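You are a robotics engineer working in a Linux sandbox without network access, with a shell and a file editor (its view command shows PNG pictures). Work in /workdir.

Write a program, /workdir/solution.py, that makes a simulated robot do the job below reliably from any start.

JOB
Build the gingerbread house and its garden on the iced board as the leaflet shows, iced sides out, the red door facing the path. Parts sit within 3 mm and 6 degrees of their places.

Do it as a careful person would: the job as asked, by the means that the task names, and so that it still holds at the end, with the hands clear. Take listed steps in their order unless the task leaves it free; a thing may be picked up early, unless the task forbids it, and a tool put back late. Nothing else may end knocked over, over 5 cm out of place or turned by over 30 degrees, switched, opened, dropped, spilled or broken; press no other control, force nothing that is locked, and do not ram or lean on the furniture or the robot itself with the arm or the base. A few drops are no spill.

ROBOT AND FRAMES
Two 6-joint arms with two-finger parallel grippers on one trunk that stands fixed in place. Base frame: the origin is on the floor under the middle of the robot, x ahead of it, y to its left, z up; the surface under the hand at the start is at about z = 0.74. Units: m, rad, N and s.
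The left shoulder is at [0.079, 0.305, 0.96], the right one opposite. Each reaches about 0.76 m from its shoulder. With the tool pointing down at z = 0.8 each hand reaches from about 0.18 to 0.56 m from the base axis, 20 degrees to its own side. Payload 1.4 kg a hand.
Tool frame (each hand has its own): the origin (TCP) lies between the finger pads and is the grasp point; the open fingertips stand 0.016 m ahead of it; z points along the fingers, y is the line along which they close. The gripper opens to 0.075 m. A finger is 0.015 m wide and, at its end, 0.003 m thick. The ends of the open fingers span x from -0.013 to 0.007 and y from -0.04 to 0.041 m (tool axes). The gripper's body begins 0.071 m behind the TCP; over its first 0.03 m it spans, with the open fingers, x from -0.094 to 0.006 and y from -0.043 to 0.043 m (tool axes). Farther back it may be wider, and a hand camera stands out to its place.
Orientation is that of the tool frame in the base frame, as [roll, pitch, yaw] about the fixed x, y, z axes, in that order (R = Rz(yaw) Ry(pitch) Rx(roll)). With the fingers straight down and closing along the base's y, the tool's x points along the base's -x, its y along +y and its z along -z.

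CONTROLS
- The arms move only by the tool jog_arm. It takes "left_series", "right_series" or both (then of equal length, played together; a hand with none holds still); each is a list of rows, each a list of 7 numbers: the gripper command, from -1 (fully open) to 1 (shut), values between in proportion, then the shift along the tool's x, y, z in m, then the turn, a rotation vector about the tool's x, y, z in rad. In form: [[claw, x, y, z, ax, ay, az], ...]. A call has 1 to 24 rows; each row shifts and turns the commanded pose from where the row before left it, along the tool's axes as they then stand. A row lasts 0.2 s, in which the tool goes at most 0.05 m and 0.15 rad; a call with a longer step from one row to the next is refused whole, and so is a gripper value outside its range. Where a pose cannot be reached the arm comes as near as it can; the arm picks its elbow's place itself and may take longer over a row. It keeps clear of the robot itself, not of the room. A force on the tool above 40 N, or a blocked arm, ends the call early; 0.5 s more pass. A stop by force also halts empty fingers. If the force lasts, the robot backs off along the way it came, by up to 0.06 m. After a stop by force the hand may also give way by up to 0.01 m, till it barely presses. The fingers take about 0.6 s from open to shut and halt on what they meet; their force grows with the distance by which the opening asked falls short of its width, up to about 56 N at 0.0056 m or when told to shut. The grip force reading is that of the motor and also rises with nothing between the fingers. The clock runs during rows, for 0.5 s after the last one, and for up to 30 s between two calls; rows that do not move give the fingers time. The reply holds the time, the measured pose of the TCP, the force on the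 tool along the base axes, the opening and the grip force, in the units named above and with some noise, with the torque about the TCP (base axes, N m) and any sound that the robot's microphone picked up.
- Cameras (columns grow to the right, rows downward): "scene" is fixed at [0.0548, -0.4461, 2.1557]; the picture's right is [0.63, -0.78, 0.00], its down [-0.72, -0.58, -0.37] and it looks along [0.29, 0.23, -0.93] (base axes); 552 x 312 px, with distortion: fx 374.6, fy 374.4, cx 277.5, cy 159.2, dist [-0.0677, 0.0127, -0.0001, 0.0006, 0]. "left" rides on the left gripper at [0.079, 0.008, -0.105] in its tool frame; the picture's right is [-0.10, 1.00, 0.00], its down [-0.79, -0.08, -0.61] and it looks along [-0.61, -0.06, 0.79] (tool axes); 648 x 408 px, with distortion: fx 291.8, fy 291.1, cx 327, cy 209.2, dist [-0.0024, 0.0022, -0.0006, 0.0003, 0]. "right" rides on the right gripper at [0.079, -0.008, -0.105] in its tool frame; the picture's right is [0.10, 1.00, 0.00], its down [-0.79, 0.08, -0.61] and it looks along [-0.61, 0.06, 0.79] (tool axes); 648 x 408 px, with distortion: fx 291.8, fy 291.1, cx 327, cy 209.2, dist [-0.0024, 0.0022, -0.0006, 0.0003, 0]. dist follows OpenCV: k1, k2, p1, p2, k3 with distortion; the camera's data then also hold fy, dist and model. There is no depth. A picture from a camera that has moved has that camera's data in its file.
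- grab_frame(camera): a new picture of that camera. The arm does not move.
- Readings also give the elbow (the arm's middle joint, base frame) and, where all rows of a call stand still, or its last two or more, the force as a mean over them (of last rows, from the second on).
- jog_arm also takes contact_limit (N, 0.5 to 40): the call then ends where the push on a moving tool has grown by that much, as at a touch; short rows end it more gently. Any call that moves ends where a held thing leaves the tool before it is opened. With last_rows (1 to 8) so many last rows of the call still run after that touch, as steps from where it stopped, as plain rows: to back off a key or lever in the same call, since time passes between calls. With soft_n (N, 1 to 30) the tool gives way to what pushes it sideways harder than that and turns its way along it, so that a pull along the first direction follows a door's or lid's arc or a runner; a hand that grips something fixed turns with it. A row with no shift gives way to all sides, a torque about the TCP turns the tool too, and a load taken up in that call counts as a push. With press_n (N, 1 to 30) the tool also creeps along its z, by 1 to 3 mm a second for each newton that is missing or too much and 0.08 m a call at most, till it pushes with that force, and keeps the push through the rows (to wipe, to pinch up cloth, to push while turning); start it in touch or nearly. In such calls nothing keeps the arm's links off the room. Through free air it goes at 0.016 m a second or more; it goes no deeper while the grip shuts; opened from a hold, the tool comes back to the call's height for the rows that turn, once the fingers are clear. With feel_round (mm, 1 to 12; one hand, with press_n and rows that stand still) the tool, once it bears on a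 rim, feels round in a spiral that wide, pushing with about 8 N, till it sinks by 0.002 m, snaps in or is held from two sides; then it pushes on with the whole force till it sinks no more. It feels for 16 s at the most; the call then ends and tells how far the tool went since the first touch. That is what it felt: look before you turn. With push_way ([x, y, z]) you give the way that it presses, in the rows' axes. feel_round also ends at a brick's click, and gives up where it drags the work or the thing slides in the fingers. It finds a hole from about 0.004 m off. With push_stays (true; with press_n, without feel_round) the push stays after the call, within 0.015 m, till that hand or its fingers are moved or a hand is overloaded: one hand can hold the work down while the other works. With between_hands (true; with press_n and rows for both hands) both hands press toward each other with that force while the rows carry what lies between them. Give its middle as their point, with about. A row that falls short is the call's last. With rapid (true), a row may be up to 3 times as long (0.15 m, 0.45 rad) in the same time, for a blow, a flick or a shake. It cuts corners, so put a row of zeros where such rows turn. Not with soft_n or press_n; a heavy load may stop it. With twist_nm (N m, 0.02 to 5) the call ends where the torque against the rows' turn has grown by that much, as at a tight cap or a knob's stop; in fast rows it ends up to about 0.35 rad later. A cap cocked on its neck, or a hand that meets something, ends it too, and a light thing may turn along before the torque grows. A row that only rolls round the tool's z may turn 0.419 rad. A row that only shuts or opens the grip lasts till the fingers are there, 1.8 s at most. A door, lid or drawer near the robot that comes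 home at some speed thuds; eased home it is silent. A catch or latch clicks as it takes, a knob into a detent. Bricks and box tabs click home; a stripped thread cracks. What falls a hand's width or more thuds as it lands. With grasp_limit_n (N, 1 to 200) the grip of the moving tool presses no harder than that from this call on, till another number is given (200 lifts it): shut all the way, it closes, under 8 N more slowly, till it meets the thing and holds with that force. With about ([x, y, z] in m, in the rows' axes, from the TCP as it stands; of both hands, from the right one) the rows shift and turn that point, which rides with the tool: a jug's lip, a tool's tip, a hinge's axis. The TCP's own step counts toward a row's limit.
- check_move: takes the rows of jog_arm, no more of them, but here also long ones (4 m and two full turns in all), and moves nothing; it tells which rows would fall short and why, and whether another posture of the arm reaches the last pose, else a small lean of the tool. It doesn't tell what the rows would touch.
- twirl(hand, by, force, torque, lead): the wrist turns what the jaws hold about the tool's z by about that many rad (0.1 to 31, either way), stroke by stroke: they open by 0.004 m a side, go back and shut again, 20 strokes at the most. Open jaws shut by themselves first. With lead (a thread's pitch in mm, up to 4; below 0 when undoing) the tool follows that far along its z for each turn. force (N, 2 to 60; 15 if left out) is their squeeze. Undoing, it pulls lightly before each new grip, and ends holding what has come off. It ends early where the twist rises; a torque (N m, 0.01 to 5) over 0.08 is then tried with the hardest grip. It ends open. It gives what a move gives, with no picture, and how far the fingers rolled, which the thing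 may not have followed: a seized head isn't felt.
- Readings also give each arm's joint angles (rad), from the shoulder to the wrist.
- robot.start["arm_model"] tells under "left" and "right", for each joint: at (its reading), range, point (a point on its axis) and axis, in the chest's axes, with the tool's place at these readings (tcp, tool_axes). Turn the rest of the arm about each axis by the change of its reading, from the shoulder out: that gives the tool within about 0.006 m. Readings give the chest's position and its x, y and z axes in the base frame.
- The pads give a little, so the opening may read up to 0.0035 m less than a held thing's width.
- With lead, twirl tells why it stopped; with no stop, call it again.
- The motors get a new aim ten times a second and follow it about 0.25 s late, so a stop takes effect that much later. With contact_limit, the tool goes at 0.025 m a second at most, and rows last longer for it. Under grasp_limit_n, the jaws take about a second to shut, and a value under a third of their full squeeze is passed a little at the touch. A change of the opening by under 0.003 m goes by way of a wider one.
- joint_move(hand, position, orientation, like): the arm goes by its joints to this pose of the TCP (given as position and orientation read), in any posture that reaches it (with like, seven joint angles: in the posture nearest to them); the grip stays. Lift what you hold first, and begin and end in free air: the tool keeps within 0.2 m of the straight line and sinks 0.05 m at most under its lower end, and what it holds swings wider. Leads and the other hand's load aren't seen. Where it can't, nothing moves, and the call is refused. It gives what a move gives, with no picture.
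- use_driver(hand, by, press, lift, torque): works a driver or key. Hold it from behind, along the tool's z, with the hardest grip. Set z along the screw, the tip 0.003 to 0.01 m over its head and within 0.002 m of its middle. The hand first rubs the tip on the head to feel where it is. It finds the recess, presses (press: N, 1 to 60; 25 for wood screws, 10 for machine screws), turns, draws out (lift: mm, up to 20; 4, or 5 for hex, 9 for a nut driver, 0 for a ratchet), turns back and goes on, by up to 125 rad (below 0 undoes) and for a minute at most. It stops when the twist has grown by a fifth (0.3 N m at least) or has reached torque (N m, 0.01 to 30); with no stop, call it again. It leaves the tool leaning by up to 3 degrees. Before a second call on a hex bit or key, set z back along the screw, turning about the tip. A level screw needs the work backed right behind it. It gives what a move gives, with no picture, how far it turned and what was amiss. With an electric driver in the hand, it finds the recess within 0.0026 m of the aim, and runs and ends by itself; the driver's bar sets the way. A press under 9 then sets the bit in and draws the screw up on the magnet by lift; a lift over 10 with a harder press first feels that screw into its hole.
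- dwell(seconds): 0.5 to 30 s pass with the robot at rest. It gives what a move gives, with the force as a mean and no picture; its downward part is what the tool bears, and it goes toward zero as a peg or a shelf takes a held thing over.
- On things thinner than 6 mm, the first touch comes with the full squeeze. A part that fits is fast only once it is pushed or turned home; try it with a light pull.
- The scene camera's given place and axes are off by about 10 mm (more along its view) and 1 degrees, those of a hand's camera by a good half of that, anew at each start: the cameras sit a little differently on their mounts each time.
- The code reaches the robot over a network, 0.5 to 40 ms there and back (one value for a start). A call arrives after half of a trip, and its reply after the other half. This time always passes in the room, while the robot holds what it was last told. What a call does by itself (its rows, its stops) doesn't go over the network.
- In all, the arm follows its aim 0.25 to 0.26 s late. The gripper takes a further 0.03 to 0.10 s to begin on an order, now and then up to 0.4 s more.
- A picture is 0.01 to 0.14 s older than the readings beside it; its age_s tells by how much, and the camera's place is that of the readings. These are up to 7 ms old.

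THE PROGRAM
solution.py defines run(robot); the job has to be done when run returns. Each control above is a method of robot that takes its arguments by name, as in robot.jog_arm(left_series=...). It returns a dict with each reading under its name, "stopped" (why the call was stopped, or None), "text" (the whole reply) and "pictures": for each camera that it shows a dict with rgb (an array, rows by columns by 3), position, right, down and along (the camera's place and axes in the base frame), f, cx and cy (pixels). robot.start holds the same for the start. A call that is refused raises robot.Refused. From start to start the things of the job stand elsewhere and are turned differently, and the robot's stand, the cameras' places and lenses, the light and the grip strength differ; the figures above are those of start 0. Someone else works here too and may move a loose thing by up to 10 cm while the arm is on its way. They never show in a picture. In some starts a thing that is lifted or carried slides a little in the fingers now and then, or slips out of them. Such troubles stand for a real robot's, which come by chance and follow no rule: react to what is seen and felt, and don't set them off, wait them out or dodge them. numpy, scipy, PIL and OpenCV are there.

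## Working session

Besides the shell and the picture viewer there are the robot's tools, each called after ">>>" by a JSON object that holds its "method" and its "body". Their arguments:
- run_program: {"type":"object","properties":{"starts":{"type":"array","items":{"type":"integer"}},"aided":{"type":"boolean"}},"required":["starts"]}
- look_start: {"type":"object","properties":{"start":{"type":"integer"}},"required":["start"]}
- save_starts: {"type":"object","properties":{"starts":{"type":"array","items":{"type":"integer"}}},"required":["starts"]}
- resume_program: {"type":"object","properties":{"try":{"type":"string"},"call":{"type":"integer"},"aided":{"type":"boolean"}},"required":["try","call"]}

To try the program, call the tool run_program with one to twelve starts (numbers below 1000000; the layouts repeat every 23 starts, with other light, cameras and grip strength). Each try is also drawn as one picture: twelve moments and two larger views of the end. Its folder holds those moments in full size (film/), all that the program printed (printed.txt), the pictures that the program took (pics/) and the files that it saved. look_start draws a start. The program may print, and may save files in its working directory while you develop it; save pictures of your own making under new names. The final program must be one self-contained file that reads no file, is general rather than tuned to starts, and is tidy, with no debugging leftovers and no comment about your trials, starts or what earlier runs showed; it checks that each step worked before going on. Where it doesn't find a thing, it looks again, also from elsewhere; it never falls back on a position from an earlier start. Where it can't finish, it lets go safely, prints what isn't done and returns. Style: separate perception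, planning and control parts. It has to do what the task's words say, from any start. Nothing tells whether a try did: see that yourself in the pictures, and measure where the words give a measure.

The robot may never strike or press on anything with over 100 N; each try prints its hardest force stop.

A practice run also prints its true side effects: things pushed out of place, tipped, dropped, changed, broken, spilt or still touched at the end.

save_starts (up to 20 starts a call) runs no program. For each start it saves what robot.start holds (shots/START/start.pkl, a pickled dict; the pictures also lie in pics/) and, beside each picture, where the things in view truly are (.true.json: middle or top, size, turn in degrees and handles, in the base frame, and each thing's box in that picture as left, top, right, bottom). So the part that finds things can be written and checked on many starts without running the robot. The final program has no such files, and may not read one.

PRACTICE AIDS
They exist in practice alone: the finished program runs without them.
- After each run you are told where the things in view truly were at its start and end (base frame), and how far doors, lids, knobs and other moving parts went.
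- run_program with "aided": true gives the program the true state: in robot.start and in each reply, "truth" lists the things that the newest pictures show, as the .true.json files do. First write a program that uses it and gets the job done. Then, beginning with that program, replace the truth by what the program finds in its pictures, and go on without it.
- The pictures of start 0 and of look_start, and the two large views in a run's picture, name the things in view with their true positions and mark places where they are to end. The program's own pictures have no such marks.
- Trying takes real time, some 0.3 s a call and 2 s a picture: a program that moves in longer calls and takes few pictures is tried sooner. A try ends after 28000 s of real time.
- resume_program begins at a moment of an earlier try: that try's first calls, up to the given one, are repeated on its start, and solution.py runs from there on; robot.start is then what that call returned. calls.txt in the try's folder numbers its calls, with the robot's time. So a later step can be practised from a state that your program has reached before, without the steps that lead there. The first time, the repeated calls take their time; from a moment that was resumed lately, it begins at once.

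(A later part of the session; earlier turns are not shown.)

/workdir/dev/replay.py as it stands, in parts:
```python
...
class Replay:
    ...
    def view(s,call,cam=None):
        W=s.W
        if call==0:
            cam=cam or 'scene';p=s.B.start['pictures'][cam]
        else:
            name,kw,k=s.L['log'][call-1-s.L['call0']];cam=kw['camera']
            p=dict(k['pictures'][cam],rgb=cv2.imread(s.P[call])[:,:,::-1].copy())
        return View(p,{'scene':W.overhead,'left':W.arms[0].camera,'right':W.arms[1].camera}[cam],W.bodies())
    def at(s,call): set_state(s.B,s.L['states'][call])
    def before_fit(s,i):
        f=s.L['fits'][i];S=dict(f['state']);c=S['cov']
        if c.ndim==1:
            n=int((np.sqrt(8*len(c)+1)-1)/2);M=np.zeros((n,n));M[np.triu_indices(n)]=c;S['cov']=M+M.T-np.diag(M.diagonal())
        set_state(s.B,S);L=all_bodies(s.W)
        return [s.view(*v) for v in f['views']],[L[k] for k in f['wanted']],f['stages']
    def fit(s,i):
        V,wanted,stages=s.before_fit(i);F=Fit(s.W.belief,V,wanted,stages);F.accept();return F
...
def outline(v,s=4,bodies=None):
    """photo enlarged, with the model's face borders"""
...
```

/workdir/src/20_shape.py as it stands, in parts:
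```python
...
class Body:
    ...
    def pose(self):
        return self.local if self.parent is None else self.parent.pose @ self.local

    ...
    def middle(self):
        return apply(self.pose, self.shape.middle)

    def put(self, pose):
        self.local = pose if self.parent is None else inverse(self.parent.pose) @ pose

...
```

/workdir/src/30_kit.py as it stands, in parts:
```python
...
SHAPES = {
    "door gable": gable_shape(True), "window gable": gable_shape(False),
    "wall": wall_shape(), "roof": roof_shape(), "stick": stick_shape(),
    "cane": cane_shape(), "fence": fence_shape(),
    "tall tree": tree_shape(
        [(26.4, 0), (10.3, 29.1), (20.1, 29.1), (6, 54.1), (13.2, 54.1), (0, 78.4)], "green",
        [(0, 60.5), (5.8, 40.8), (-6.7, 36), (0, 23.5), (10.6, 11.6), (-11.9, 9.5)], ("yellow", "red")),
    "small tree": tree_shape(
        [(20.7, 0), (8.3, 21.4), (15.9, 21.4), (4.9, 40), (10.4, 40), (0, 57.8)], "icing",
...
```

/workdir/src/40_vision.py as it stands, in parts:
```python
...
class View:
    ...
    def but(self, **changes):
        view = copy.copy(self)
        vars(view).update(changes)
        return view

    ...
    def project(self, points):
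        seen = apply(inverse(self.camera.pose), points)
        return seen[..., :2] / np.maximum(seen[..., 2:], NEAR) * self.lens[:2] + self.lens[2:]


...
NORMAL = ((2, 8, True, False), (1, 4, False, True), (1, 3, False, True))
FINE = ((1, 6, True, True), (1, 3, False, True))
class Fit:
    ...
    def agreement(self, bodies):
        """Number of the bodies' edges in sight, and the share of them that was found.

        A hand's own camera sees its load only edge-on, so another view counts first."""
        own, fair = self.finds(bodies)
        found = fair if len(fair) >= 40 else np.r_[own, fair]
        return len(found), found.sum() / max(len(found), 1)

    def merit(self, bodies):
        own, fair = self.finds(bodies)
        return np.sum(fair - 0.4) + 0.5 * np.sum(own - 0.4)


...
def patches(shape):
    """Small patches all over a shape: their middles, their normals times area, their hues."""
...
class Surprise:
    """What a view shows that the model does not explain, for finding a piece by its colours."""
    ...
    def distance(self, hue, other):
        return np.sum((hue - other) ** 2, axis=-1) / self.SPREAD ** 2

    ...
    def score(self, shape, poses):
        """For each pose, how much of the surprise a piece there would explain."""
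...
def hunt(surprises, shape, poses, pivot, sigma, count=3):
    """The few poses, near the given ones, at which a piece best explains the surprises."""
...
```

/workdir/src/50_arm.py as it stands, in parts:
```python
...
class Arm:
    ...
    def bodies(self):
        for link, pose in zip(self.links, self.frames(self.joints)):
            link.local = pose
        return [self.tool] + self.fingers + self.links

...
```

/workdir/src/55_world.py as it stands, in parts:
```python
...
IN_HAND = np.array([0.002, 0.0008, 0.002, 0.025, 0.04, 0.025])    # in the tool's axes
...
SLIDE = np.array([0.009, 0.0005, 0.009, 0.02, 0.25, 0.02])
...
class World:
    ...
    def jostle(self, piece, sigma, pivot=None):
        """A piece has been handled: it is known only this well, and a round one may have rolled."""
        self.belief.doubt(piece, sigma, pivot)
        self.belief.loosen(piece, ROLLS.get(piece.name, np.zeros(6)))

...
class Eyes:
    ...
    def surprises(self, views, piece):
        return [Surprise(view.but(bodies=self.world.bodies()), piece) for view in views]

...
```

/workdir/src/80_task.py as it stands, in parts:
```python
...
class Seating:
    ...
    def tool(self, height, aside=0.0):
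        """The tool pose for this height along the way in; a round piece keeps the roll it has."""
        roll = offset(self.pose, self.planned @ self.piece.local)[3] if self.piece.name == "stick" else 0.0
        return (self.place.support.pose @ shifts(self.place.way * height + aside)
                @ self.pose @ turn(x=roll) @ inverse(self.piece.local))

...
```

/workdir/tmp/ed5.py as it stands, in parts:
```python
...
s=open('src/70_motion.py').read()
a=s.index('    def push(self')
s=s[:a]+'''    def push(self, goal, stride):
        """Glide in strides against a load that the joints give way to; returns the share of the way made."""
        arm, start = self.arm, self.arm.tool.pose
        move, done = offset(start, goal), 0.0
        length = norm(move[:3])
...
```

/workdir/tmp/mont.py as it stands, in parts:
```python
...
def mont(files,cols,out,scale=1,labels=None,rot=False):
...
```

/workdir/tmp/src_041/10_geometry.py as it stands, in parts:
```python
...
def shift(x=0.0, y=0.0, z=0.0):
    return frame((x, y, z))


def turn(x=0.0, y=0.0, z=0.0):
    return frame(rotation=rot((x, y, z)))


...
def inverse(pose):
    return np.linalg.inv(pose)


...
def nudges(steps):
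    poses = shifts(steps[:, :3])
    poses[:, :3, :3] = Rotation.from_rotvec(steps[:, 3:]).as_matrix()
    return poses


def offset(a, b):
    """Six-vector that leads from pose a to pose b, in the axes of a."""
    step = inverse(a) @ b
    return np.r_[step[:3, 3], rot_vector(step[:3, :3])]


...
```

View /workdir/tmp/a.png

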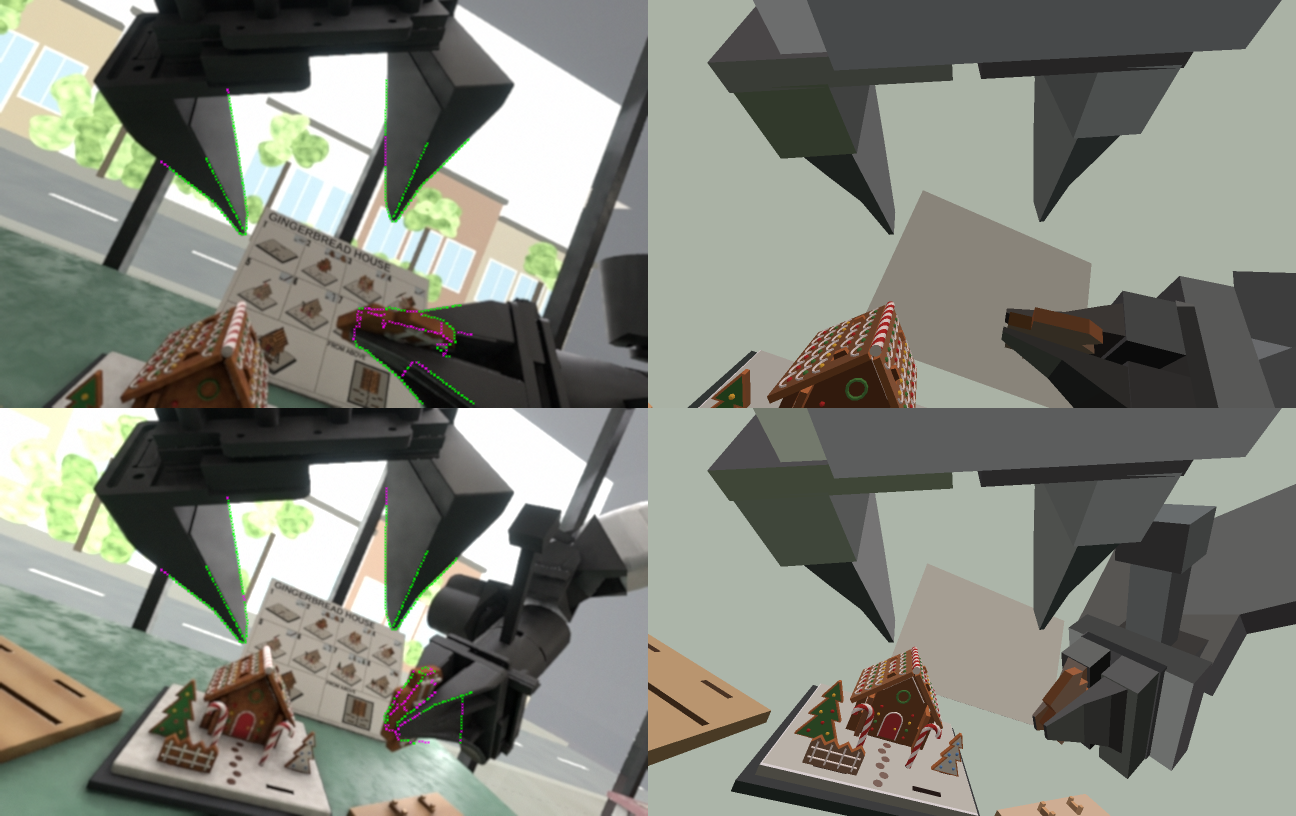

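```bash
cd /workdir && cat > tmp/u2.py <<'E'
exec(open('/workdir/dev/replay.py').read())
R=Replay(sys.argv[1]);ims=[];lab=[]
for c in map(int,sys.argv[2:]):
    i=[k for k,f in enumerate(R.L['fits']) if any(v[0]==c for v in f['views'])]
    F=R.fit(i[0]);piece=next(a.held for a in R.W.arms if a.held) if any(a.held for a in R.W.arms) else None
    print(c,i,F.agreement([piece]))
    for e in F.edges:
        v=e.view.but(bodies=R.W.bodies());I=outline(v,4)
        u=v.project(piece.middle[None])[0] if hasattr(v,'project') else None
        u=(np.array(v.size)-1-u)*4
        x,y=int(np.clip(u[0],210,I.shape[1]-210)),int(np.clip(u[1],210,I.shape[0]-210))
        ims.append(I[y-210:y+210,x-210:x+210]);lab.append(str(v.call if hasattr(v,'call') else c))
mont(ims,4,'tmp/a.png',0.9,lab)
E
grep -n "def \|^class " src/40_vision.py; python3 tmp/u2.py 049_start30 1445 1448 1459 1467 1470
```

```text
12:def spread(counts):
18:def clip_near(starts, ends, owners):
34:def rasterise(starts, ends, owners, planes, lens, size):
61:def scaled_lens(lens, scale):
65:class Drawing:
68:    def __init__(self, view, shrink):
95:    def paint(self, photo, learn):
117:    def rays(self):
123:    def nearest_face(self, pixels, normals):
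137:class View:
140:    def __init__(self, picture, camera, bodies):
153:    def but(self, **changes):
158:    def shrunk(self, shrink):
163:    def project(self, points):
168:def edge_pixels(picture, allowed):
186:def unshaded(picture):
191:def slopes(picture, pixels, normals, reach):
203:class Edges:
208:    def __init__(self, view, wanted, shrink, reach=0, learn=False):
226:    def compare(self, model, photo):
237:    def pull(self, pose):
245:    def jacobian(self, free):
254:    def information(self, bodies, pose):
259:    def of(self, bodies):
262:    def worth(self):
266:    def found(self):
271:class Belief:
274:    def __init__(self):
278:    def rows(self, things):
281:    def about(self, things):
285:    def doubt(self, thing, sigma, pivot=None):
293:    def loosen(self, thing, sigma, pivot=None):
302:    def loosen_together(self, steps):
307:    def predict(self, thing, sources, gain, noise):
314:    def update(self, things, step, covariance):
324:def best_guess(merit, jacobian, centre, covariance, reach):
342:def solve_step(edge_sets, free, centre, covariance, search):
369:def uncertain(belief, views, wanted):
381:class Fit:
384:    def __init__(self, belief, views, wanted, stages=NORMAL):
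399:    def accept(self):
402:    def finds(self, bodies):
410:    def agreement(self, bodies):
418:    def merit(self, bodies):
423:def hues(colours, brightness=0.1):
428:class Ground:
433:    def __init__(self, view, cell):
445:    def grid(self, low, high):
450:    def features(picture, pixels):
454:    def likeness(self, body, members, radius):
473:        def overlap(field, kernel):
481:    def peaks(self, body, members, radius, yaws, count, within=np.inf):
498:    def candidates(self, body, members, radius, yaws):
509:def patches(shape):
530:class Surprise:
535:    def __init__(self, view, piece):
545:    def distance(self, hue, other):
548:    def at(self, points):
557:    def blobs(self, shape, count=2):
576:    def score(self, shape, poses):
590:def hunt(surprises, shape, poses, pivot, sigma, count=3):
1445 [427] (97, np.float64(0.9175257731958762))
1448 [428] (89, np.float64(0.6067415730337079))
1459 [437, 438, 439, 440] (82, np.float64(0.5365853658536586))
1467 [445, 446, 447, 448] (150, np.float64(0.2866666666666667))
1470 [449, 450, 451, 452] (90, np.float64(0.36666666666666664))
```

View /workdir/tmp/a.png

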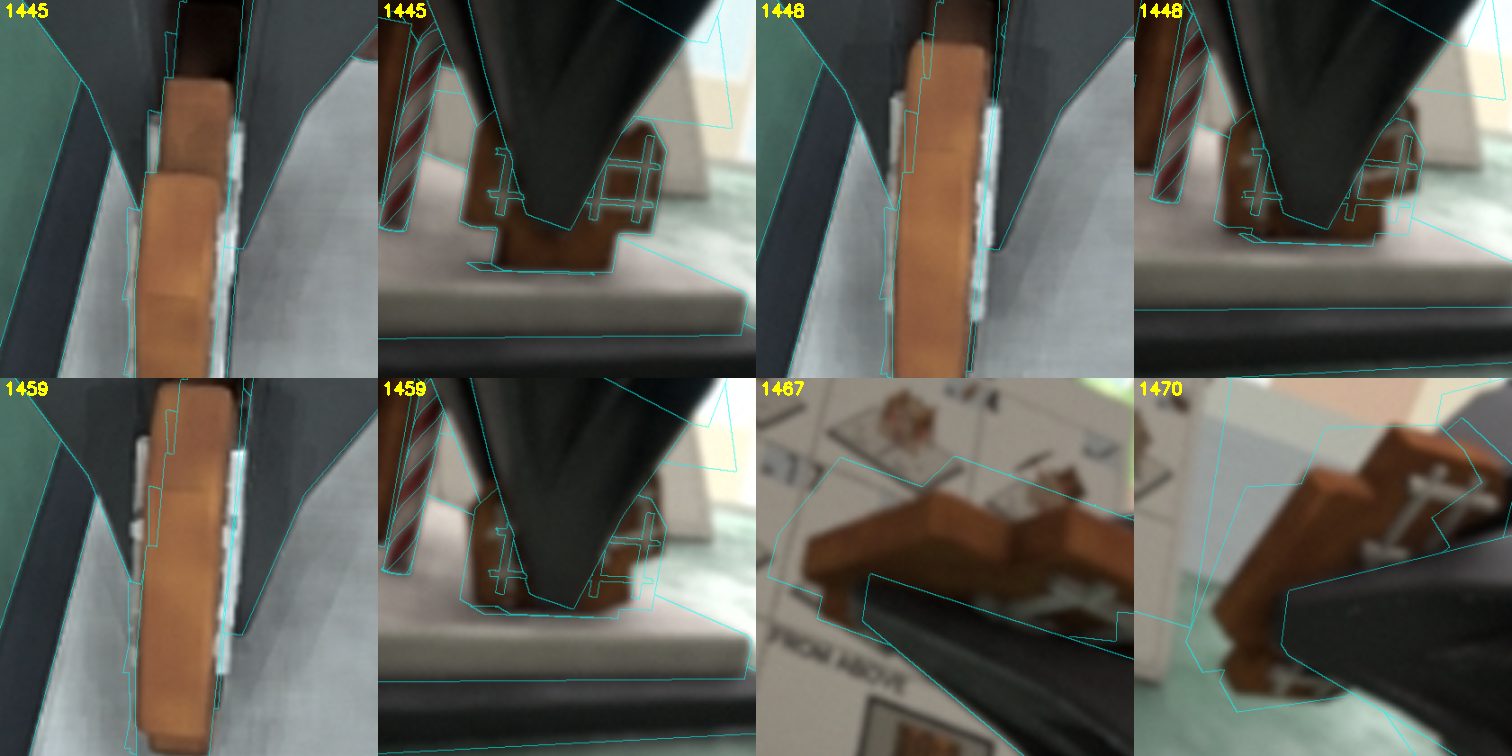

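```bash
cd /workdir && sed -n 203,426p src/40_vision.py; sed -n 509,602p src/40_vision.py
```

```text
class Edges:
    """Model edges in one view, each with its likeness to the photo along its normal."""

    WINDOW = 3

    def __init__(self, view, wanted, shrink, reach=0, learn=False):
        drawing, photo = Drawing(view, shrink), view.shrunk(shrink) if reach else None
        model = cv2.GaussianBlur(drawing.paint(photo, learn), (0, 0), 0.9)
        is_wanted = np.array([body in wanted for body in view.bodies] + [False])
        coarse = drawing.faces[::2, ::2]
        allowed = cv2.dilate(is_wanted[drawing.bodies][coarse].astype(np.uint8), np.ones((3, 3))) > 0
        allowed &= cv2.dilate((drawing.paints == HIDDEN)[coarse].astype(np.uint8), np.ones((7, 7))) == 0
        allowed[:4], allowed[-4:], allowed[:, :4], allowed[:, -4:] = False, False, False, False
        pixels, normals = edge_pixels(model, allowed)
        face, points = drawing.nearest_face(pixels, normals)
        keep = is_wanted[drawing.bodies[face]]
        self.view, self.shrink, self.reach, self.lens = view, shrink, reach, drawing.lens
        self.pixels, self.normals, self.points = pixels[keep], normals[keep], points[keep]
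        self.bodies = drawing.bodies[face[keep]]
        self.likeness = np.zeros((0, 4 * reach + 1))
        if len(self.pixels) and reach:
            self.likeness = self.compare(unshaded(model), unshaded(cv2.GaussianBlur(photo, (0, 0), 0.6)))

    def compare(self, model, photo):
        pattern = slopes(model, self.pixels, self.normals, self.WINDOW)
        seen = slopes(photo, self.pixels, self.normals, self.WINDOW + self.reach)
        taper = np.hanning(pattern.shape[1] + 4)[2:-2].astype(np.float32)
        windows = np.lib.stride_tricks.sliding_window_view
        product = np.einsum("nsck,nkc->ns", windows(seen, len(taper), axis=1),
                            pattern * taper[:, None])
        own = (np.sum(pattern ** 2, axis=2) @ taper)[:, None]
        other = windows(np.sum(seen ** 2, axis=2), len(taper), axis=1) @ taper
        return product / np.sqrt(own * (other + 0.06 * own + 20) + 1e-6)

    def pull(self, pose):
        """Shift of each edge along its normal, if it were nudged along with this frame."""
        x, y, z = self.points.T
        nx, ny = (self.normals * self.lens[:2]).T
        to_frame = inverse(pose) @ self.view.camera.pose
        force = np.c_[nx / z, ny / z, -(nx * x + ny * y) / z ** 2] @ to_frame[:3, :3].T
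        return np.c_[force, np.cross(apply(to_frame, self.points), force)]

    def jacobian(self, free):
        """Shift of each edge along its normal for a nudge of each free body."""
        columns = []
        for body in free:
            carried = np.array([other.rides_on(body) for other in self.view.bodies], float)
            sign = carried[self.bodies] - self.view.camera.rides_on(body)
            columns.append(self.pull(body.pose) * sign[:, None])
        return np.hstack(columns)

    def information(self, bodies, pose):
        """What the edges of these bodies tell about a nudge of them all."""
        rows = (self.pull(pose) * np.sqrt(self.worth())[:, None])[self.of(bodies)]
        return rows.T @ rows

    def of(self, bodies):
        return np.array([body in bodies for body in self.view.bodies])[self.bodies]

    def worth(self):
        """Each edge's weight; the many edges of one body share their errors."""
        return 2.0 / (1 + np.bincount(self.bodies)[self.bodies] / 40)

    def found(self):
        middle = 2 * self.reach
        return self.likeness[:, middle - 2:middle + 3].max(axis=1) > 0.7


class Belief:
    """The joint uncertainty of all that is estimated; each thing holds its own mean."""

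    def __init__(self):
        self.slots = {}
        self.covariance = np.zeros((0, 0))

    def rows(self, things):
        return np.concatenate([self.slots[thing] for thing in things])

    def about(self, things):
        rows = self.rows(things)
        return self.covariance[np.ix_(rows, rows)]

    def doubt(self, thing, sigma, pivot=None):
        """Forget what was learnt of a thing and give it this uncertainty."""
        if thing not in self.slots:
            self.slots[thing] = len(self.covariance) + np.arange(len(sigma))
            self.covariance = np.pad(self.covariance, (0, len(sigma)))
        self.covariance[self.slots[thing]] = self.covariance[:, self.slots[thing]] = 0
        self.loosen(thing, sigma, pivot)

    def loosen(self, thing, sigma, pivot=None):
        """Add uncertainty, in the thing's own axes or in those of a pivot's pose."""
        rows, root = self.slots[thing], np.diag(sigma)
        if pivot is not None:
            local = inverse(thing.pose) @ pivot
            axes = local[:3, :3]
            root = np.block([[axes, np.cross(local[:3, 3], axes.T).T], [0 * axes, axes]]) @ root
        self.covariance[np.ix_(rows, rows)] += root @ root.T

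    def loosen_together(self, steps):
        """Add the uncertainty that all these things have made their steps at once."""
        rows, step = self.rows(steps), np.concatenate(list(steps.values()))
        self.covariance[np.ix_(rows, rows)] += np.outer(step, step)

    def predict(self, thing, sources, gain, noise):
        """The thing's error becomes gain times its sources' errors, plus noise."""
        rows, origin = self.slots[thing], self.rows(sources)
        self.covariance[rows] = gain @ self.covariance[origin]
        self.covariance[:, rows] = self.covariance[:, origin] @ gain.T
        self.covariance[np.ix_(rows, rows)] += noise

    def update(self, things, step, covariance):
        """Some things were measured; all that is tied to them follows."""
        before = self.about(things)
        gain = np.linalg.solve(before, self.covariance[self.rows(things)]).T
        after = self.covariance - gain @ (before - covariance) @ gain.T
        self.covariance = (after + after.T) / 2
        for thing, rows in self.slots.items():
            thing.move(gain[rows] @ step)


def best_guess(merit, jacobian, centre, covariance, reach):
    """Among draws from the prior, the nudge that puts most edges on their like."""
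    rng = np.random.default_rng(0)
    root = np.linalg.cholesky(covariance)
    root = root @ np.linalg.svd(jacobian @ root, full_matrices=False)[2][:7].T
    soft = cv2.GaussianBlur(cv2.dilate(merit.astype(np.float32), np.ones((1, 3))), (9, 1), 1.6)
    soft = np.pad(soft - 0.7 * soft.mean(axis=1, keepdims=True), ((0, 0), (1, 1)))
    rows = np.arange(len(merit))[:, None]
    best = np.zeros(root.shape[1])
    for scale in (1.0, 1.0, 1.0, 0.5, 0.3, 0.15):
        draws = best + scale * rng.standard_normal((300, len(best)))
        draws[0] = best
        moves = (jacobian @ centre)[:, None] + (jacobian @ root) @ draws.T
        index = np.clip(np.rint(2 * (moves + reach)).astype(int) + 1, 0, soft.shape[1] - 1)
        best = draws[np.argmax(soft[rows, index].sum(axis=0) - 0.5 * np.sum(draws ** 2, axis=1))]
    return centre + root @ best


def solve_step(edge_sets, free, centre, covariance, search):
    """One nudge of all free bodies; returns it with its covariance."""
    information = np.linalg.inv(covariance)
    jacobian = np.vstack([edges.jacobian(free) for edges in edge_sets])
    likeness = np.vstack([edges.likeness for edges in edge_sets])
    worth = np.concatenate([edges.worth() for edges in edge_sets])
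    if len(likeness) < 5:
        return centre, covariance
    reach = edge_sets[0].reach
    merit = np.clip(likeness, 0, 1) ** 3
    step = best_guess(merit, jacobian, centre, covariance, reach) if search else 0 * centre
    before, here, after = likeness[:, :-2], likeness[:, 1:-1], likeness[:, 2:]
    peak = np.where((here > before) & (here >= after) & (here > 0.5), merit[:, 1:-1], 0)
    place = (np.arange(1, likeness.shape[1] - 1) - 2 * reach
             + 0.5 * (after - before) / np.maximum(2 * here - before - after, 1e-6)) / 2
    rows = np.arange(len(likeness))
    for width in (3.0, 2.2, 1.6, 1.2, 1.0, 0.8, 0.8):
        miss = place - (jacobian @ step)[:, None]
        weights = peak / (1 + (miss / width) ** 2) ** 2
        choice = weights.argmax(axis=1)
        weight = weights[rows, choice] * worth
        hessian = information + (jacobian * weight[:, None]).T @ jacobian
        step = np.linalg.solve(hessian, information @ centre
                               + jacobian.T @ (weight * np.where(weight > 0, place[rows, choice], 0)))
    return step, np.linalg.inv(hessian)


def uncertain(belief, views, wanted):
    """The estimated bodies on which the wanted ones' places in the views depend."""
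    ends = list(wanted) + [view.camera for view in views]
    return [thing for thing in belief.slots if any(end.rides_on(thing) for end in ends)]


# Stages of a fit: shrink factor, reach in pixels, search, learn the colours.
ROUGH = ((4, 12, True, False), (2, 6, False, False), (1, 4, False, True), (1, 3, False, True))
NORMAL = ((2, 8, True, False), (1, 4, False, True), (1, 3, False, True))
FINE = ((1, 6, True, True), (1, 3, False, True))


class Fit:
    """The poses at which the wanted bodies match all the views; accept() adopts them."""

    def __init__(self, belief, views, wanted, stages=NORMAL):
        self.belief, self.views = belief, views
        self.free = uncertain(belief, views, wanted)
        means = [body.local for body in self.free]
        for shrink, reach, search, learn in stages:
            self.edges = [Edges(view, wanted, shrink, reach, learn) for view in views]
            centre = np.concatenate([offset(b.local, mean) for b, mean in zip(self.free, means)])
            step, self.covariance = solve_step(
                self.edges, self.free, centre, belief.about(self.free), search)
            for body, part in zip(self.free, step.reshape(-1, 6)):
                body.move(part)
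        self.step = np.concatenate([offset(mean, b.local) for b, mean in zip(self.free, means)])
        for body, mean in zip(self.free, means):
            body.local = mean

    def accept(self):
        self.belief.update(self.free, self.step, self.covariance)

    def finds(self, bodies):
        """Which of the bodies' edges were found: by the hand that holds them, and by others."""
        own, fair = [np.zeros(0, bool)], [np.zeros(0, bool)]
        for edges in self.edges:
            held = all(body.parent is edges.view.camera.parent for body in bodies)
            (own if held else fair).append(edges.found()[edges.of(bodies)])
        return np.concatenate(own), np.concatenate(fair)

    def agreement(self, bodies):
        """Number of the bodies' edges in sight, and the share of them that was found.

        A hand's own camera sees its load only edge-on, so another view counts first."""
        own, fair = self.finds(bodies)
        found = fair if len(fair) >= 40 else np.r_[own, fair]
        return len(found), found.sum() / max(len(found), 1)

    def merit(self, bodies):
        own, fair = self.finds(bodies)
        return np.sum(fair - 0.4) + 0.5 * np.sum(own - 0.4)


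def hues(colours, brightness=0.1):
    red, green, blue = np.moveaxis(np.log(np.maximum(colours, 0) + 25), -1, 0)
    return np.stack([red - green, blue - green, brightness * (red + green)], axis=-1).astype(np.float32)

def patches(shape):
    """Small patches all over a shape: their middles, their normals times area, their hues."""
    extent, parts = np.ptp(shape.corners, axis=0), []
    cell = min(np.sqrt(extent[0] * extent[2] / 130), 0.006)
    size = 4 * int(extent.max() / cell + 3)
    for axes in [turn(x=k * 90 * DEG) for k in range(4)] + [turn(y=k * 90 * DEG) for k in (-1, 1)]:
        camera = Body("", local=shifts(shape.middle) @ axes @ shift(z=-2.0))
        drawing = Drawing(types.SimpleNamespace(
            camera=camera, bodies=[Body("", shape)], size=(size, size),
            lens=np.array([8 / cell, 8 / cell, size / 2, size / 2])), 1)
        (rays, nearness), faces = drawing.rays(), drawing.faces[::2, ::2]
        solid = (faces > 0)[..., None]
        fields = np.dstack([rays / np.maximum(nearness, 0.1)[..., None], COLOURS[drawing.paints[faces]], solid])
        sums = (fields * solid).reshape(size // 4, 4, size // 4, 4, 7).mean(axis=(1, 3)).reshape(-1, 7)
        sums = sums[sums[:, 6] > 0.3]
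        means = sums / sums[:, 6:]
        parts.append(np.c_[apply(camera.pose, means[:, :3]), np.outer(sums[:, 6], -axes[:3, 2]) * cell ** 2,
                           hues(0.65 * means[:, 3:6])])
    return np.split(np.concatenate(parts).astype(np.float32), 3, axis=1)


class Surprise:
    """What a view shows that the model does not explain, for finding a piece by its colours."""

    SPREAD = 0.16

    def __init__(self, view, piece):
        view = view.but(bodies=[body for body in view.bodies if body is not piece])
        drawing, photo = Drawing(view, 2), view.shrunk(2)
        model = drawing.paint(photo, True)
        seen, expected = (hues(cv2.GaussianBlur(p, (0, 0), 1.0) / drawing.gain) for p in (photo, model))
        surprise = cv2.erode(self.distance(seen, expected).clip(0, 2.5), np.ones((3, 3)))
        self.rays, nearness = drawing.rays()
        self.fields = np.dstack([seen, surprise, nearness]).astype(np.float32)
        self.to_camera, self.lens = inverse(view.camera.pose), drawing.lens.astype(np.float32)

    def distance(self, hue, other):
        return np.sum((hue - other) ** 2, axis=-1) / self.SPREAD ** 2

    def at(self, points):
        """Hue and surprise at points in the camera's axes, and whether they are in sight."""
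        depth = np.maximum(points[..., 2], NEAR)
        u, v = ((points[..., k] / depth * self.lens[k] + self.lens[2 + k] + 0.5).astype(np.int32) for k in (0, 1))
        height, width = self.fields.shape[:2]
        fields = self.fields[v.clip(0, height - 1), u.clip(0, width - 1)]
        in_sight = (u >= 0) & (u < width) & (v >= 0) & (v < height) & (fields[..., 4] * (depth - 0.006) < 1)
        return fields[..., :3], fields[..., 3], in_sight & (depth > 0.04)

    def blobs(self, shape, count=2):
        """Points on the known things, behind the largest surprises in the colours of a piece."""
        hue, surprise, nearness = np.split(self.fields, (3, 4), axis=2)
        points = apply(inverse(self.to_camera), self.rays / np.maximum(nearness, 0.8))
        on_table = np.all((points > np.r_[Ground.LOW, 0.7]) & (points < np.r_[Ground.HIGH, 0.9]), axis=2)
        unlike = np.min([self.distance(hue, own) for own in patches(shape)[2][::8]], axis=0)
        weights = (on_table * np.maximum(surprise[..., 0] - unlike - 0.7, 0))
        chosen = np.flatnonzero(weights)
        if len(chosen) == 0:
            return []
        points, weights = points.reshape(-1, 3)[chosen], (weights / nearness[..., 0] ** 2).ravel()[chosen]
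        seeds, radius, found = points[::len(points) // 300 + 1], 0.5 * np.ptp(shape.corners, axis=0).max(), []
        near = np.linalg.norm(seeds[:, None] - points, axis=2) < radius
        while len(found) < count and weights.any():
            members = near[np.argmax(near @ weights)]
            found.append(np.average(points[members], axis=0, weights=weights[members] + 1e-9))
            weights = weights * ~members
        return found

    def score(self, shape, poses):
        """For each pose, how much of the surprise a piece there would explain."""
        middles, areas, own = patches(shape)
        poses, scores = (self.to_camera @ poses).astype(np.float32), []
        areas = areas * np.sum(poses[0, :3, 3] ** 2)
        for part in np.array_split(poses, len(poses) // 300 + 1):
            axes = part[:, :3, :3].transpose(0, 2, 1)
            points = middles @ axes + part[:, None, :3, 3]
            facing = np.maximum(-np.sum((areas @ axes) * points, axis=2), 0) / np.sum(points ** 2, axis=2) ** 1.5
            hue, surprise, in_sight = self.at(points)
            scores.append(np.sum(facing * in_sight * (surprise - self.distance(hue, own).clip(0, 4)), axis=1))
        return np.concatenate(scores)


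def hunt(surprises, shape, poses, pivot, sigma, count=3):
    """The few poses, near the given ones, at which a piece best explains the surprises."""
    rng = np.random.default_rng(0)
    for scale, keep in ((1.0, 24), (0.6, 12), (0.35, 6), (0.2, count), (0, count)):
        scores = sum(surprise.score(shape, poses) for surprise in surprises)
        corners, best = poses[:, :3, :3] @ shape.corners.T + poses[:, :3, 3:], []
        while len(best) < keep and np.isfinite(scores).any():
            best.append(scores.argmax())
            scores[np.abs(corners - corners[best[-1]]).max(axis=(1, 2)) < 0.008] = -np.inf
        if scale:
            steps = np.r_[np.zeros((1, 6)), scale * sigma * rng.standard_normal((60, 6))]
            poses = np.concatenate([pivot @ nudges(steps) @ inverse(pivot) @ pose for pose in poses[best]])
    return poses[best]
```

```bash
cd /workdir && cat > tmp/u3.py <<'E'
exec(open('/workdir/dev/replay.py').read())
R=Replay(sys.argv[1]);W=R.W;E=R.B.eyes
for i in map(int,sys.argv[2:]):
    V,wanted,stages=R.before_fit(i);piece=wanted[0];others=wanted[1:];tool=piece.parent
    plain=E.fit(V,wanted,stages);print(i,'plain',plain.agreement([piece]),'merit %.0f'%plain.merit([piece]))
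    slides = nudges(SLIDE * np.random.default_rng(0).standard_normal((2000, 6)))
    S=E.surprises(V,piece)
    G=hunt(S,piece.shape,tool.pose@slides@piece.local,tool.pose,SLIDE/4,6)
    home,cov=piece.local,W.belief.covariance.copy()
    for g in G:
        piece.put(g);W.jostle(piece,IN_HAND,tool.pose)
        F=E.fit(V,wanted,NORMAL);d=offset(inverse(home),inverse(piece.local))*1e3
        print('  ',np.round(offset(np.eye(4),piece.local@inverse(home))*1e3).astype(int),'score %.2f'%(1e3*sum(s.score(piece.shape,g[None])[0] for s in S)),'n %d share %.2f'%F.agreement([piece]),'merit %.0f'%F.merit([piece]))
        piece.local=home;W.belief.covariance=cov.copy()
E
python3 tmp/u3.py 049_start30 428 437 445 449 453 457
```

```text
428 plain (89, np.float64(0.6067415730337079)) merit 4
   [ -2   0  37 -26 272  10] score 0.17 n 61 share 0.20 merit -8
   [ 0  0 39 19 75 15] score 0.12 n 24 share 0.04 merit -8
   [   9    1   34  -57 -147   46] score -0.08 n 39 share 0.10 merit -9
   [  5   0  38  12 209  18] score -0.12 n 44 share 0.32 merit -3
   [   5    1   38  -65 -261   47] score -0.13 n 30 share 0.03 merit -10
   [ -5   1  32 -22 146   5] score -0.17 n 98 share 0.26 merit -10
437 plain (82, np.float64(0.5365853658536586)) merit -3
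   [ -3   1  35 -23 292   6] score 0.19 n 65 share 0.34 merit -3
   [-2 -1 37 20 39 32] score 0.13 n 17 share 0.06 merit -6
   [   5    0   35  -59 -238   44] score -0.06 n 35 share 0.26 merit -4
   [  -2   -1  -29  -16 -240  -17] score -0.47 n 183 share 0.36 merit -7
   [  3  -1  36  26 180  30] score -0.17 n 36 share 0.31 merit -4
   [   6    0   28   -4 -333   22] score -0.20 n 49 share 0.16 merit -8
445 plain (150, np.float64(0.2866666666666667)) merit -17
   [ -14    1  -13   14 -453   14] score -0.40 n 99 share 0.47 merit 7
   [ -11    1   -9  -15 -349   -8] score -0.44 n 113 share 0.44 merit 5
   [  -6    0  -12  -11 -559  -22] score -0.49 n 115 share 0.45 merit 6
   [ -14    1  -12   15 -242   29] score -0.54 n 98 share 0.41 merit 1
   [ -6   1  -6 -20  29 -28] score -0.52 n 132 share 0.56 merit 21
   [  -6    1  -16   -7 -686  -44] score -0.60 n 104 share 0.31 merit -10
449 plain (90, np.float64(0.36666666666666664)) merit -3
   [-30   0 -38   5 386  -3] score -0.41 n 12 share 0.00 merit -5
   [-33   0 -30   5 465 -11] score -0.66 n 25 share 0.00 merit -10
   [-28   0 -34   4  85  -6] score -0.81 n 29 share 0.17 merit -7
   [-31   0 -25  21 571   3] score -0.82 n 32 share 0.00 merit -13
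   [  -9    1  -20    5 -695   22] score -0.77 n 76 share 0.37 merit -2
   [  -6    1  -13  -10 -749  -49] score -0.87 n 92 share 0.42 merit 2
453 plain (190, np.float64(0.4473684210526316)) merit 9
   [-28   0 -38   9 355  -1] score -0.39 n 16 share 0.38 merit -0
   [   -9    -1   -22   -27 -1052   -33] score -0.47 n 100 share 0.18 merit -22
   [-31   0 -30  11 416  -6] score -0.59 n 32 share 0.16 merit -8
   [-28   0 -35   1  15  -8] score -0.63 n 22 share 0.09 merit -7
   [ -11   -1  -18  -12 -804  -32] score -0.63 n 129 share 0.22 merit -24
   [-30   0 -24  16 590   2] score -0.72 n 36 share 0.08 merit -11
457 plain (241, np.float64(0.2074688796680498)) merit -46
   [ -7   0 -34   9  43 -19] score 0.00 n 11 share 0.27 merit -1
   [ -7   0 -32  -1 277 -26] score -0.02 n 19 share 0.63 merit 4
   [ -6   0 -27   5 514 -20] score -0.07 n 14 share 0.57 merit 2
   [  -6   -1  -30   -9 -150  -12] score -0.08 n 32 share 0.31 merit -3
   [  -7    0  -31   -3 -625   44] score -0.11 n 40 share 0.30 merit -4
   [   1    0  -30   -1 -435  -27] score -0.17 n 48 share 0.50 merit 5
```

```bash
cd /workdir && cat > tmp/u4.py <<'E'
exec(open('/workdir/dev/replay.py').read())
import time
def score2(self, shape, poses):
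    middles, areas, own = patches(shape)
    poses, scores = (self.to_camera @ poses).astype(np.float32), []
    areas = areas * np.sum(poses[0, :3, 3] ** 2)
    for part in np.array_split(poses, len(poses) // 300 + 1):
        axes = part[:, :3, :3].transpose(0, 2, 1)
        points = middles @ axes + part[:, None, :3, 3]
        facing = np.maximum(-np.sum((areas @ axes) * points, axis=2), 0) / np.sum(points ** 2, axis=2) ** 1.5
        hue, surprise, in_sight = self.at(points)
        dark=own*np.array([0.72,0.72,1],np.float32)-np.array([0,0,0.12],np.float32)
        d=np.minimum(self.distance(hue, own),self.distance(hue,dark)+0.2)
        scores.append(np.sum(facing * in_sight * (surprise - d.clip(0, 4)), axis=1))
    return np.concatenate(scores)
score1=Surprise.score
for run in sys.argv[1:]:
    R=Replay(run);W=R.W;E=R.B.eyes;Fs=R.L['fits'];n=0
    for i in range(1,len(Fs)-1):
        if Fs[i]['views']!=Fs[i+1]['views'] or Fs[i]['views']==Fs[i-1]['views']: continue
        V,wanted,stages=R.before_fit(i);piece=wanted[0];others=wanted[1:];tool=piece.parent
        if not any(a.held is piece for a in W.arms) or piece.name not in('fence','small tree','tall tree','wall','door gable','window gable','roof'): continue
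        n+=1
        if n>14: break
        plain=E.fit(V,wanted,stages);out='%s %d %s %s plain %d/%.2f m%.0f'%(run[-2:],i,piece.name,'NF'[stages is FINE or stages==FINE],*plain.agreement([piece]),plain.merit([piece]))
        slides = nudges(SLIDE * np.random.default_rng(0).standard_normal((2000, 6)))
        S=E.surprises(V,piece);home,cov=piece.local,W.belief.covariance.copy()
        for tag in 'abr':
            Surprise.score=score2 if tag=='b' else score1
            G=hunt(S,piece.shape,tool.pose@slides@piece.local,tool.pose,SLIDE/4) if tag!='r' else [tool.pose@shift(z=.006)@turn(y=a)@shift(z=-.006)@piece.local for a in(-.3,-.15,.15,.3)]
            best=None
            for g in G:
                piece.put(g);W.jostle(piece,IN_HAND,tool.pose)
                F=E.fit(V,wanted,NORMAL);r=(F.merit([piece]),*F.agreement([piece]),*(offset(np.eye(4),piece.local@inverse(home))*1e3)[[0,2,4]])
                best=max(best or r,r);piece.local=home;W.belief.covariance=cov.copy()
            out+=' | %s m%.0f %d/%.2f (%.0f %.0f %.0f)'%(tag,*best)
        print(out,flush=True)
E
(timeout 550 python3 tmp/u4.py 049_start30 049_start27 > tmp/u4a.txt &  timeout 550 python3 tmp/u4.py 049_start24 049_start43 > tmp/u4b.txt; wait); cat tmp/u4a.txt tmp/u4b.txt
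```

```text
30 31 door gable N plain 727/0.74 m247 | a m-46 177/0.14 (-6 33 -580) | b m-59 160/0.03 (-12 27 -695) | r m186 744/0.65 (1 0 -150)
30 392 fence F plain 230/0.25 m-30 | a m-20 80/0.15 (-6 31 651) | b m-15 89/0.21 (-7 29 664) | r m71 210/0.72 (1 0 -150)
30 396 fence F plain 210/0.28 m-26 | a m8 23/0.74 (8 36 160) | b m-11 64/0.27 (-8 27 592) | r m105 199/0.90 (1 0 -150)
30 429 fence F plain 93/0.59 m2 | a m-7 17/0.00 (-4 37 -74) | b m-2 77/0.36 (2 34 309) | r m41 75/0.85 (-2 0 300)
30 433 fence F plain 83/0.55 m-1 | a m-3 62/0.34 (-2 34 273) | b m-3 69/0.33 (-2 34 289) | r m35 73/0.81 (-2 0 300)
30 437 fence F plain 82/0.54 m-3 | a m-3 65/0.34 (-3 35 292) | b m-4 62/0.32 (-3 35 264) | r m19 75/0.56 (-2 0 300)
30 441 fence N plain 80/0.51 m-9 | a m1 45/0.24 (-1 -20 13) | b m4 185/0.45 (-1 -24 9) | r m53 86/0.94 (-2 0 300)
30 445 fence N plain 150/0.29 m-17 | a m7 99/0.47 (-14 -13 -453) | b m33 136/0.64 (-8 -3 253) | r m33 139/0.64 (-2 0 300)
30 449 fence N plain 90/0.37 m-3 | a m-5 12/0.00 (-30 -38 386) | b m3 87/0.44 (-7 -11 -722) | r m43 87/0.90 (-1 0 150)
30 453 fence N plain 190/0.45 m9 | a m-0 16/0.38 (-28 -38 355) | b m-0 16/0.38 (-28 -38 355) | r m122 220/0.95 (-2 0 300)
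30 457 fence N plain 241/0.21 m-46 | a m4 19/0.63 (-7 -32 277) | b m96 186/0.91 (-5 -6 334) | r m101 199/0.91 (-2 0 300)
30 461 fence N plain 104/0.41 m1 | a m1 56/0.41 (-12 -21 -620) | b m23 106/0.61 (-5 -9 172) | r m28 123/0.63 (-1 0 150)
30 465 fence N plain 122/0.35 m-6 | a m-1 40/0.38 (-27 -27 538) | b m1 36/0.42 (-29 -29 545) | r m54 149/0.77 (-2 0 300)
30 469 fence N plain 130/0.35 m-7 | a m-4 9/0.00 (-29 -38 364) | b m-8 21/0.00 (-29 -37 361) | r m25 144/0.58 (-2 0 300)
27 68 roof N plain 1321/0.23 m-186 | a m818 1350/0.95 (-6 0 -125) | b m816 1333/0.96 (1 5 -141) | r m826 1348/0.96 (1 0 -150)
27 124 fence F plain 182/0.24 m-19 | a m136 201/0.94 (-4 -6 150) | b m136 201/0.94 (-4 -6 150) | r m137 199/0.94 (-1 0 150)
27 129 fence F plain 187/0.30 m-14 | a m119 185/0.91 (-4 -3 183) | b m119 185/0.91 (-5 -3 211) | r m124 189/0.93 (-1 0 150)
24 17 window gable N plain 411/0.62 m89 | a m218 429/0.91 (-10 -0 -10) | b m216 426/0.91 (-7 0 1) | r m116 437/0.67 (1 0 -150)
24 44 wall F plain 55/0.53 m2 | a m-10 45/0.49 (3 1 13) | b m6 54/0.65 (15 -8 -64) | r m-5 153/0.31 (2 0 -300)
24 53 wall N plain 65/0.72 m35 | a m45 62/0.77 (-0 -3 91) | b m44 57/0.82 (0 -11 -24) | r m43 76/0.75 (1 0 -150)
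24 175 fence F plain 179/0.26 m-5 | a m125 200/0.88 (-2 -7 104) | b m138 199/0.94 (-3 1 344) | r m148 207/0.96 (-1 0 150)
24 183 fence F plain 189/0.43 m42 | a m-19 72/0.17 (7 23 -649) | b m145 191/0.95 (-3 -3 31) | r m90 184/0.70 (-1 0 150)
24 190 fence F plain 44/0.59 m43 | a m26 50/0.52 (1 3 269) | b m50 59/0.68 (-0 -0 -19) | r m43 58/0.69 (1 0 -150)
24 195 fence N plain 72/0.39 m2 | a m3 51/0.45 (9 11 -664) | b m9 53/0.58 (1 14 -407) | r m7 73/0.45 (2 0 -300)
24 204 fence F plain 261/0.28 m-11 | a m186 282/0.95 (-3 -4 180) | b m187 283/0.95 (-4 -4 185) | r m188 281/0.96 (-1 0 150)
24 209 fence F plain 266/0.30 m-13 | a m177 272/0.95 (-3 -3 187) | b m176 272/0.95 (-4 -1 214) | r m181 274/0.97 (-1 0 150)
24 229 fence F plain 257/0.27 m-17 | a m182 281/0.94 (-4 -4 178) | b m185 282/0.95 (-4 -5 160) | r m191 287/0.96 (-1 0 150)
24 234 fence F plain 277/0.25 m-31 | a m198 303/0.97 (-4 -2 234) | b m196 302/0.96 (-5 -2 230) | r m197 303/0.96 (-2 0 300)
24 241 fence F plain 168/0.26 m-12 | a m-3 37/0.30 (-5 33 -441) | b m-5 17/0.00 (-8 34 -122) | r m116 178/0.90 (-1 0 150)
43 94 roof N plain 126/0.76 m106 | a m33 145/0.57 (-25 2 679) | b m62 98/0.79 (6 -17 -459) | r m74 122/0.64 (1 0 -150)
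43 162 fence F plain 194/0.40 m20 | a m-4 96/0.31 (-12 15 -331) | b m124 190/0.92 (-2 -5 115) | r m143 194/0.97 (-1 0 150)
43 166 fence F plain 204/0.41 m15 | a m1 68/0.35 (-12 17 17) | b m97 204/0.76 (-2 -8 75) | r m144 202/0.95 (-2 0 300)
43 176 fence N plain 180/0.56 m69 | a m148 196/0.94 (-5 4 226) | b m136 191/0.95 (-5 -0 169) | r m151 194/0.96 (-2 0 300)
```

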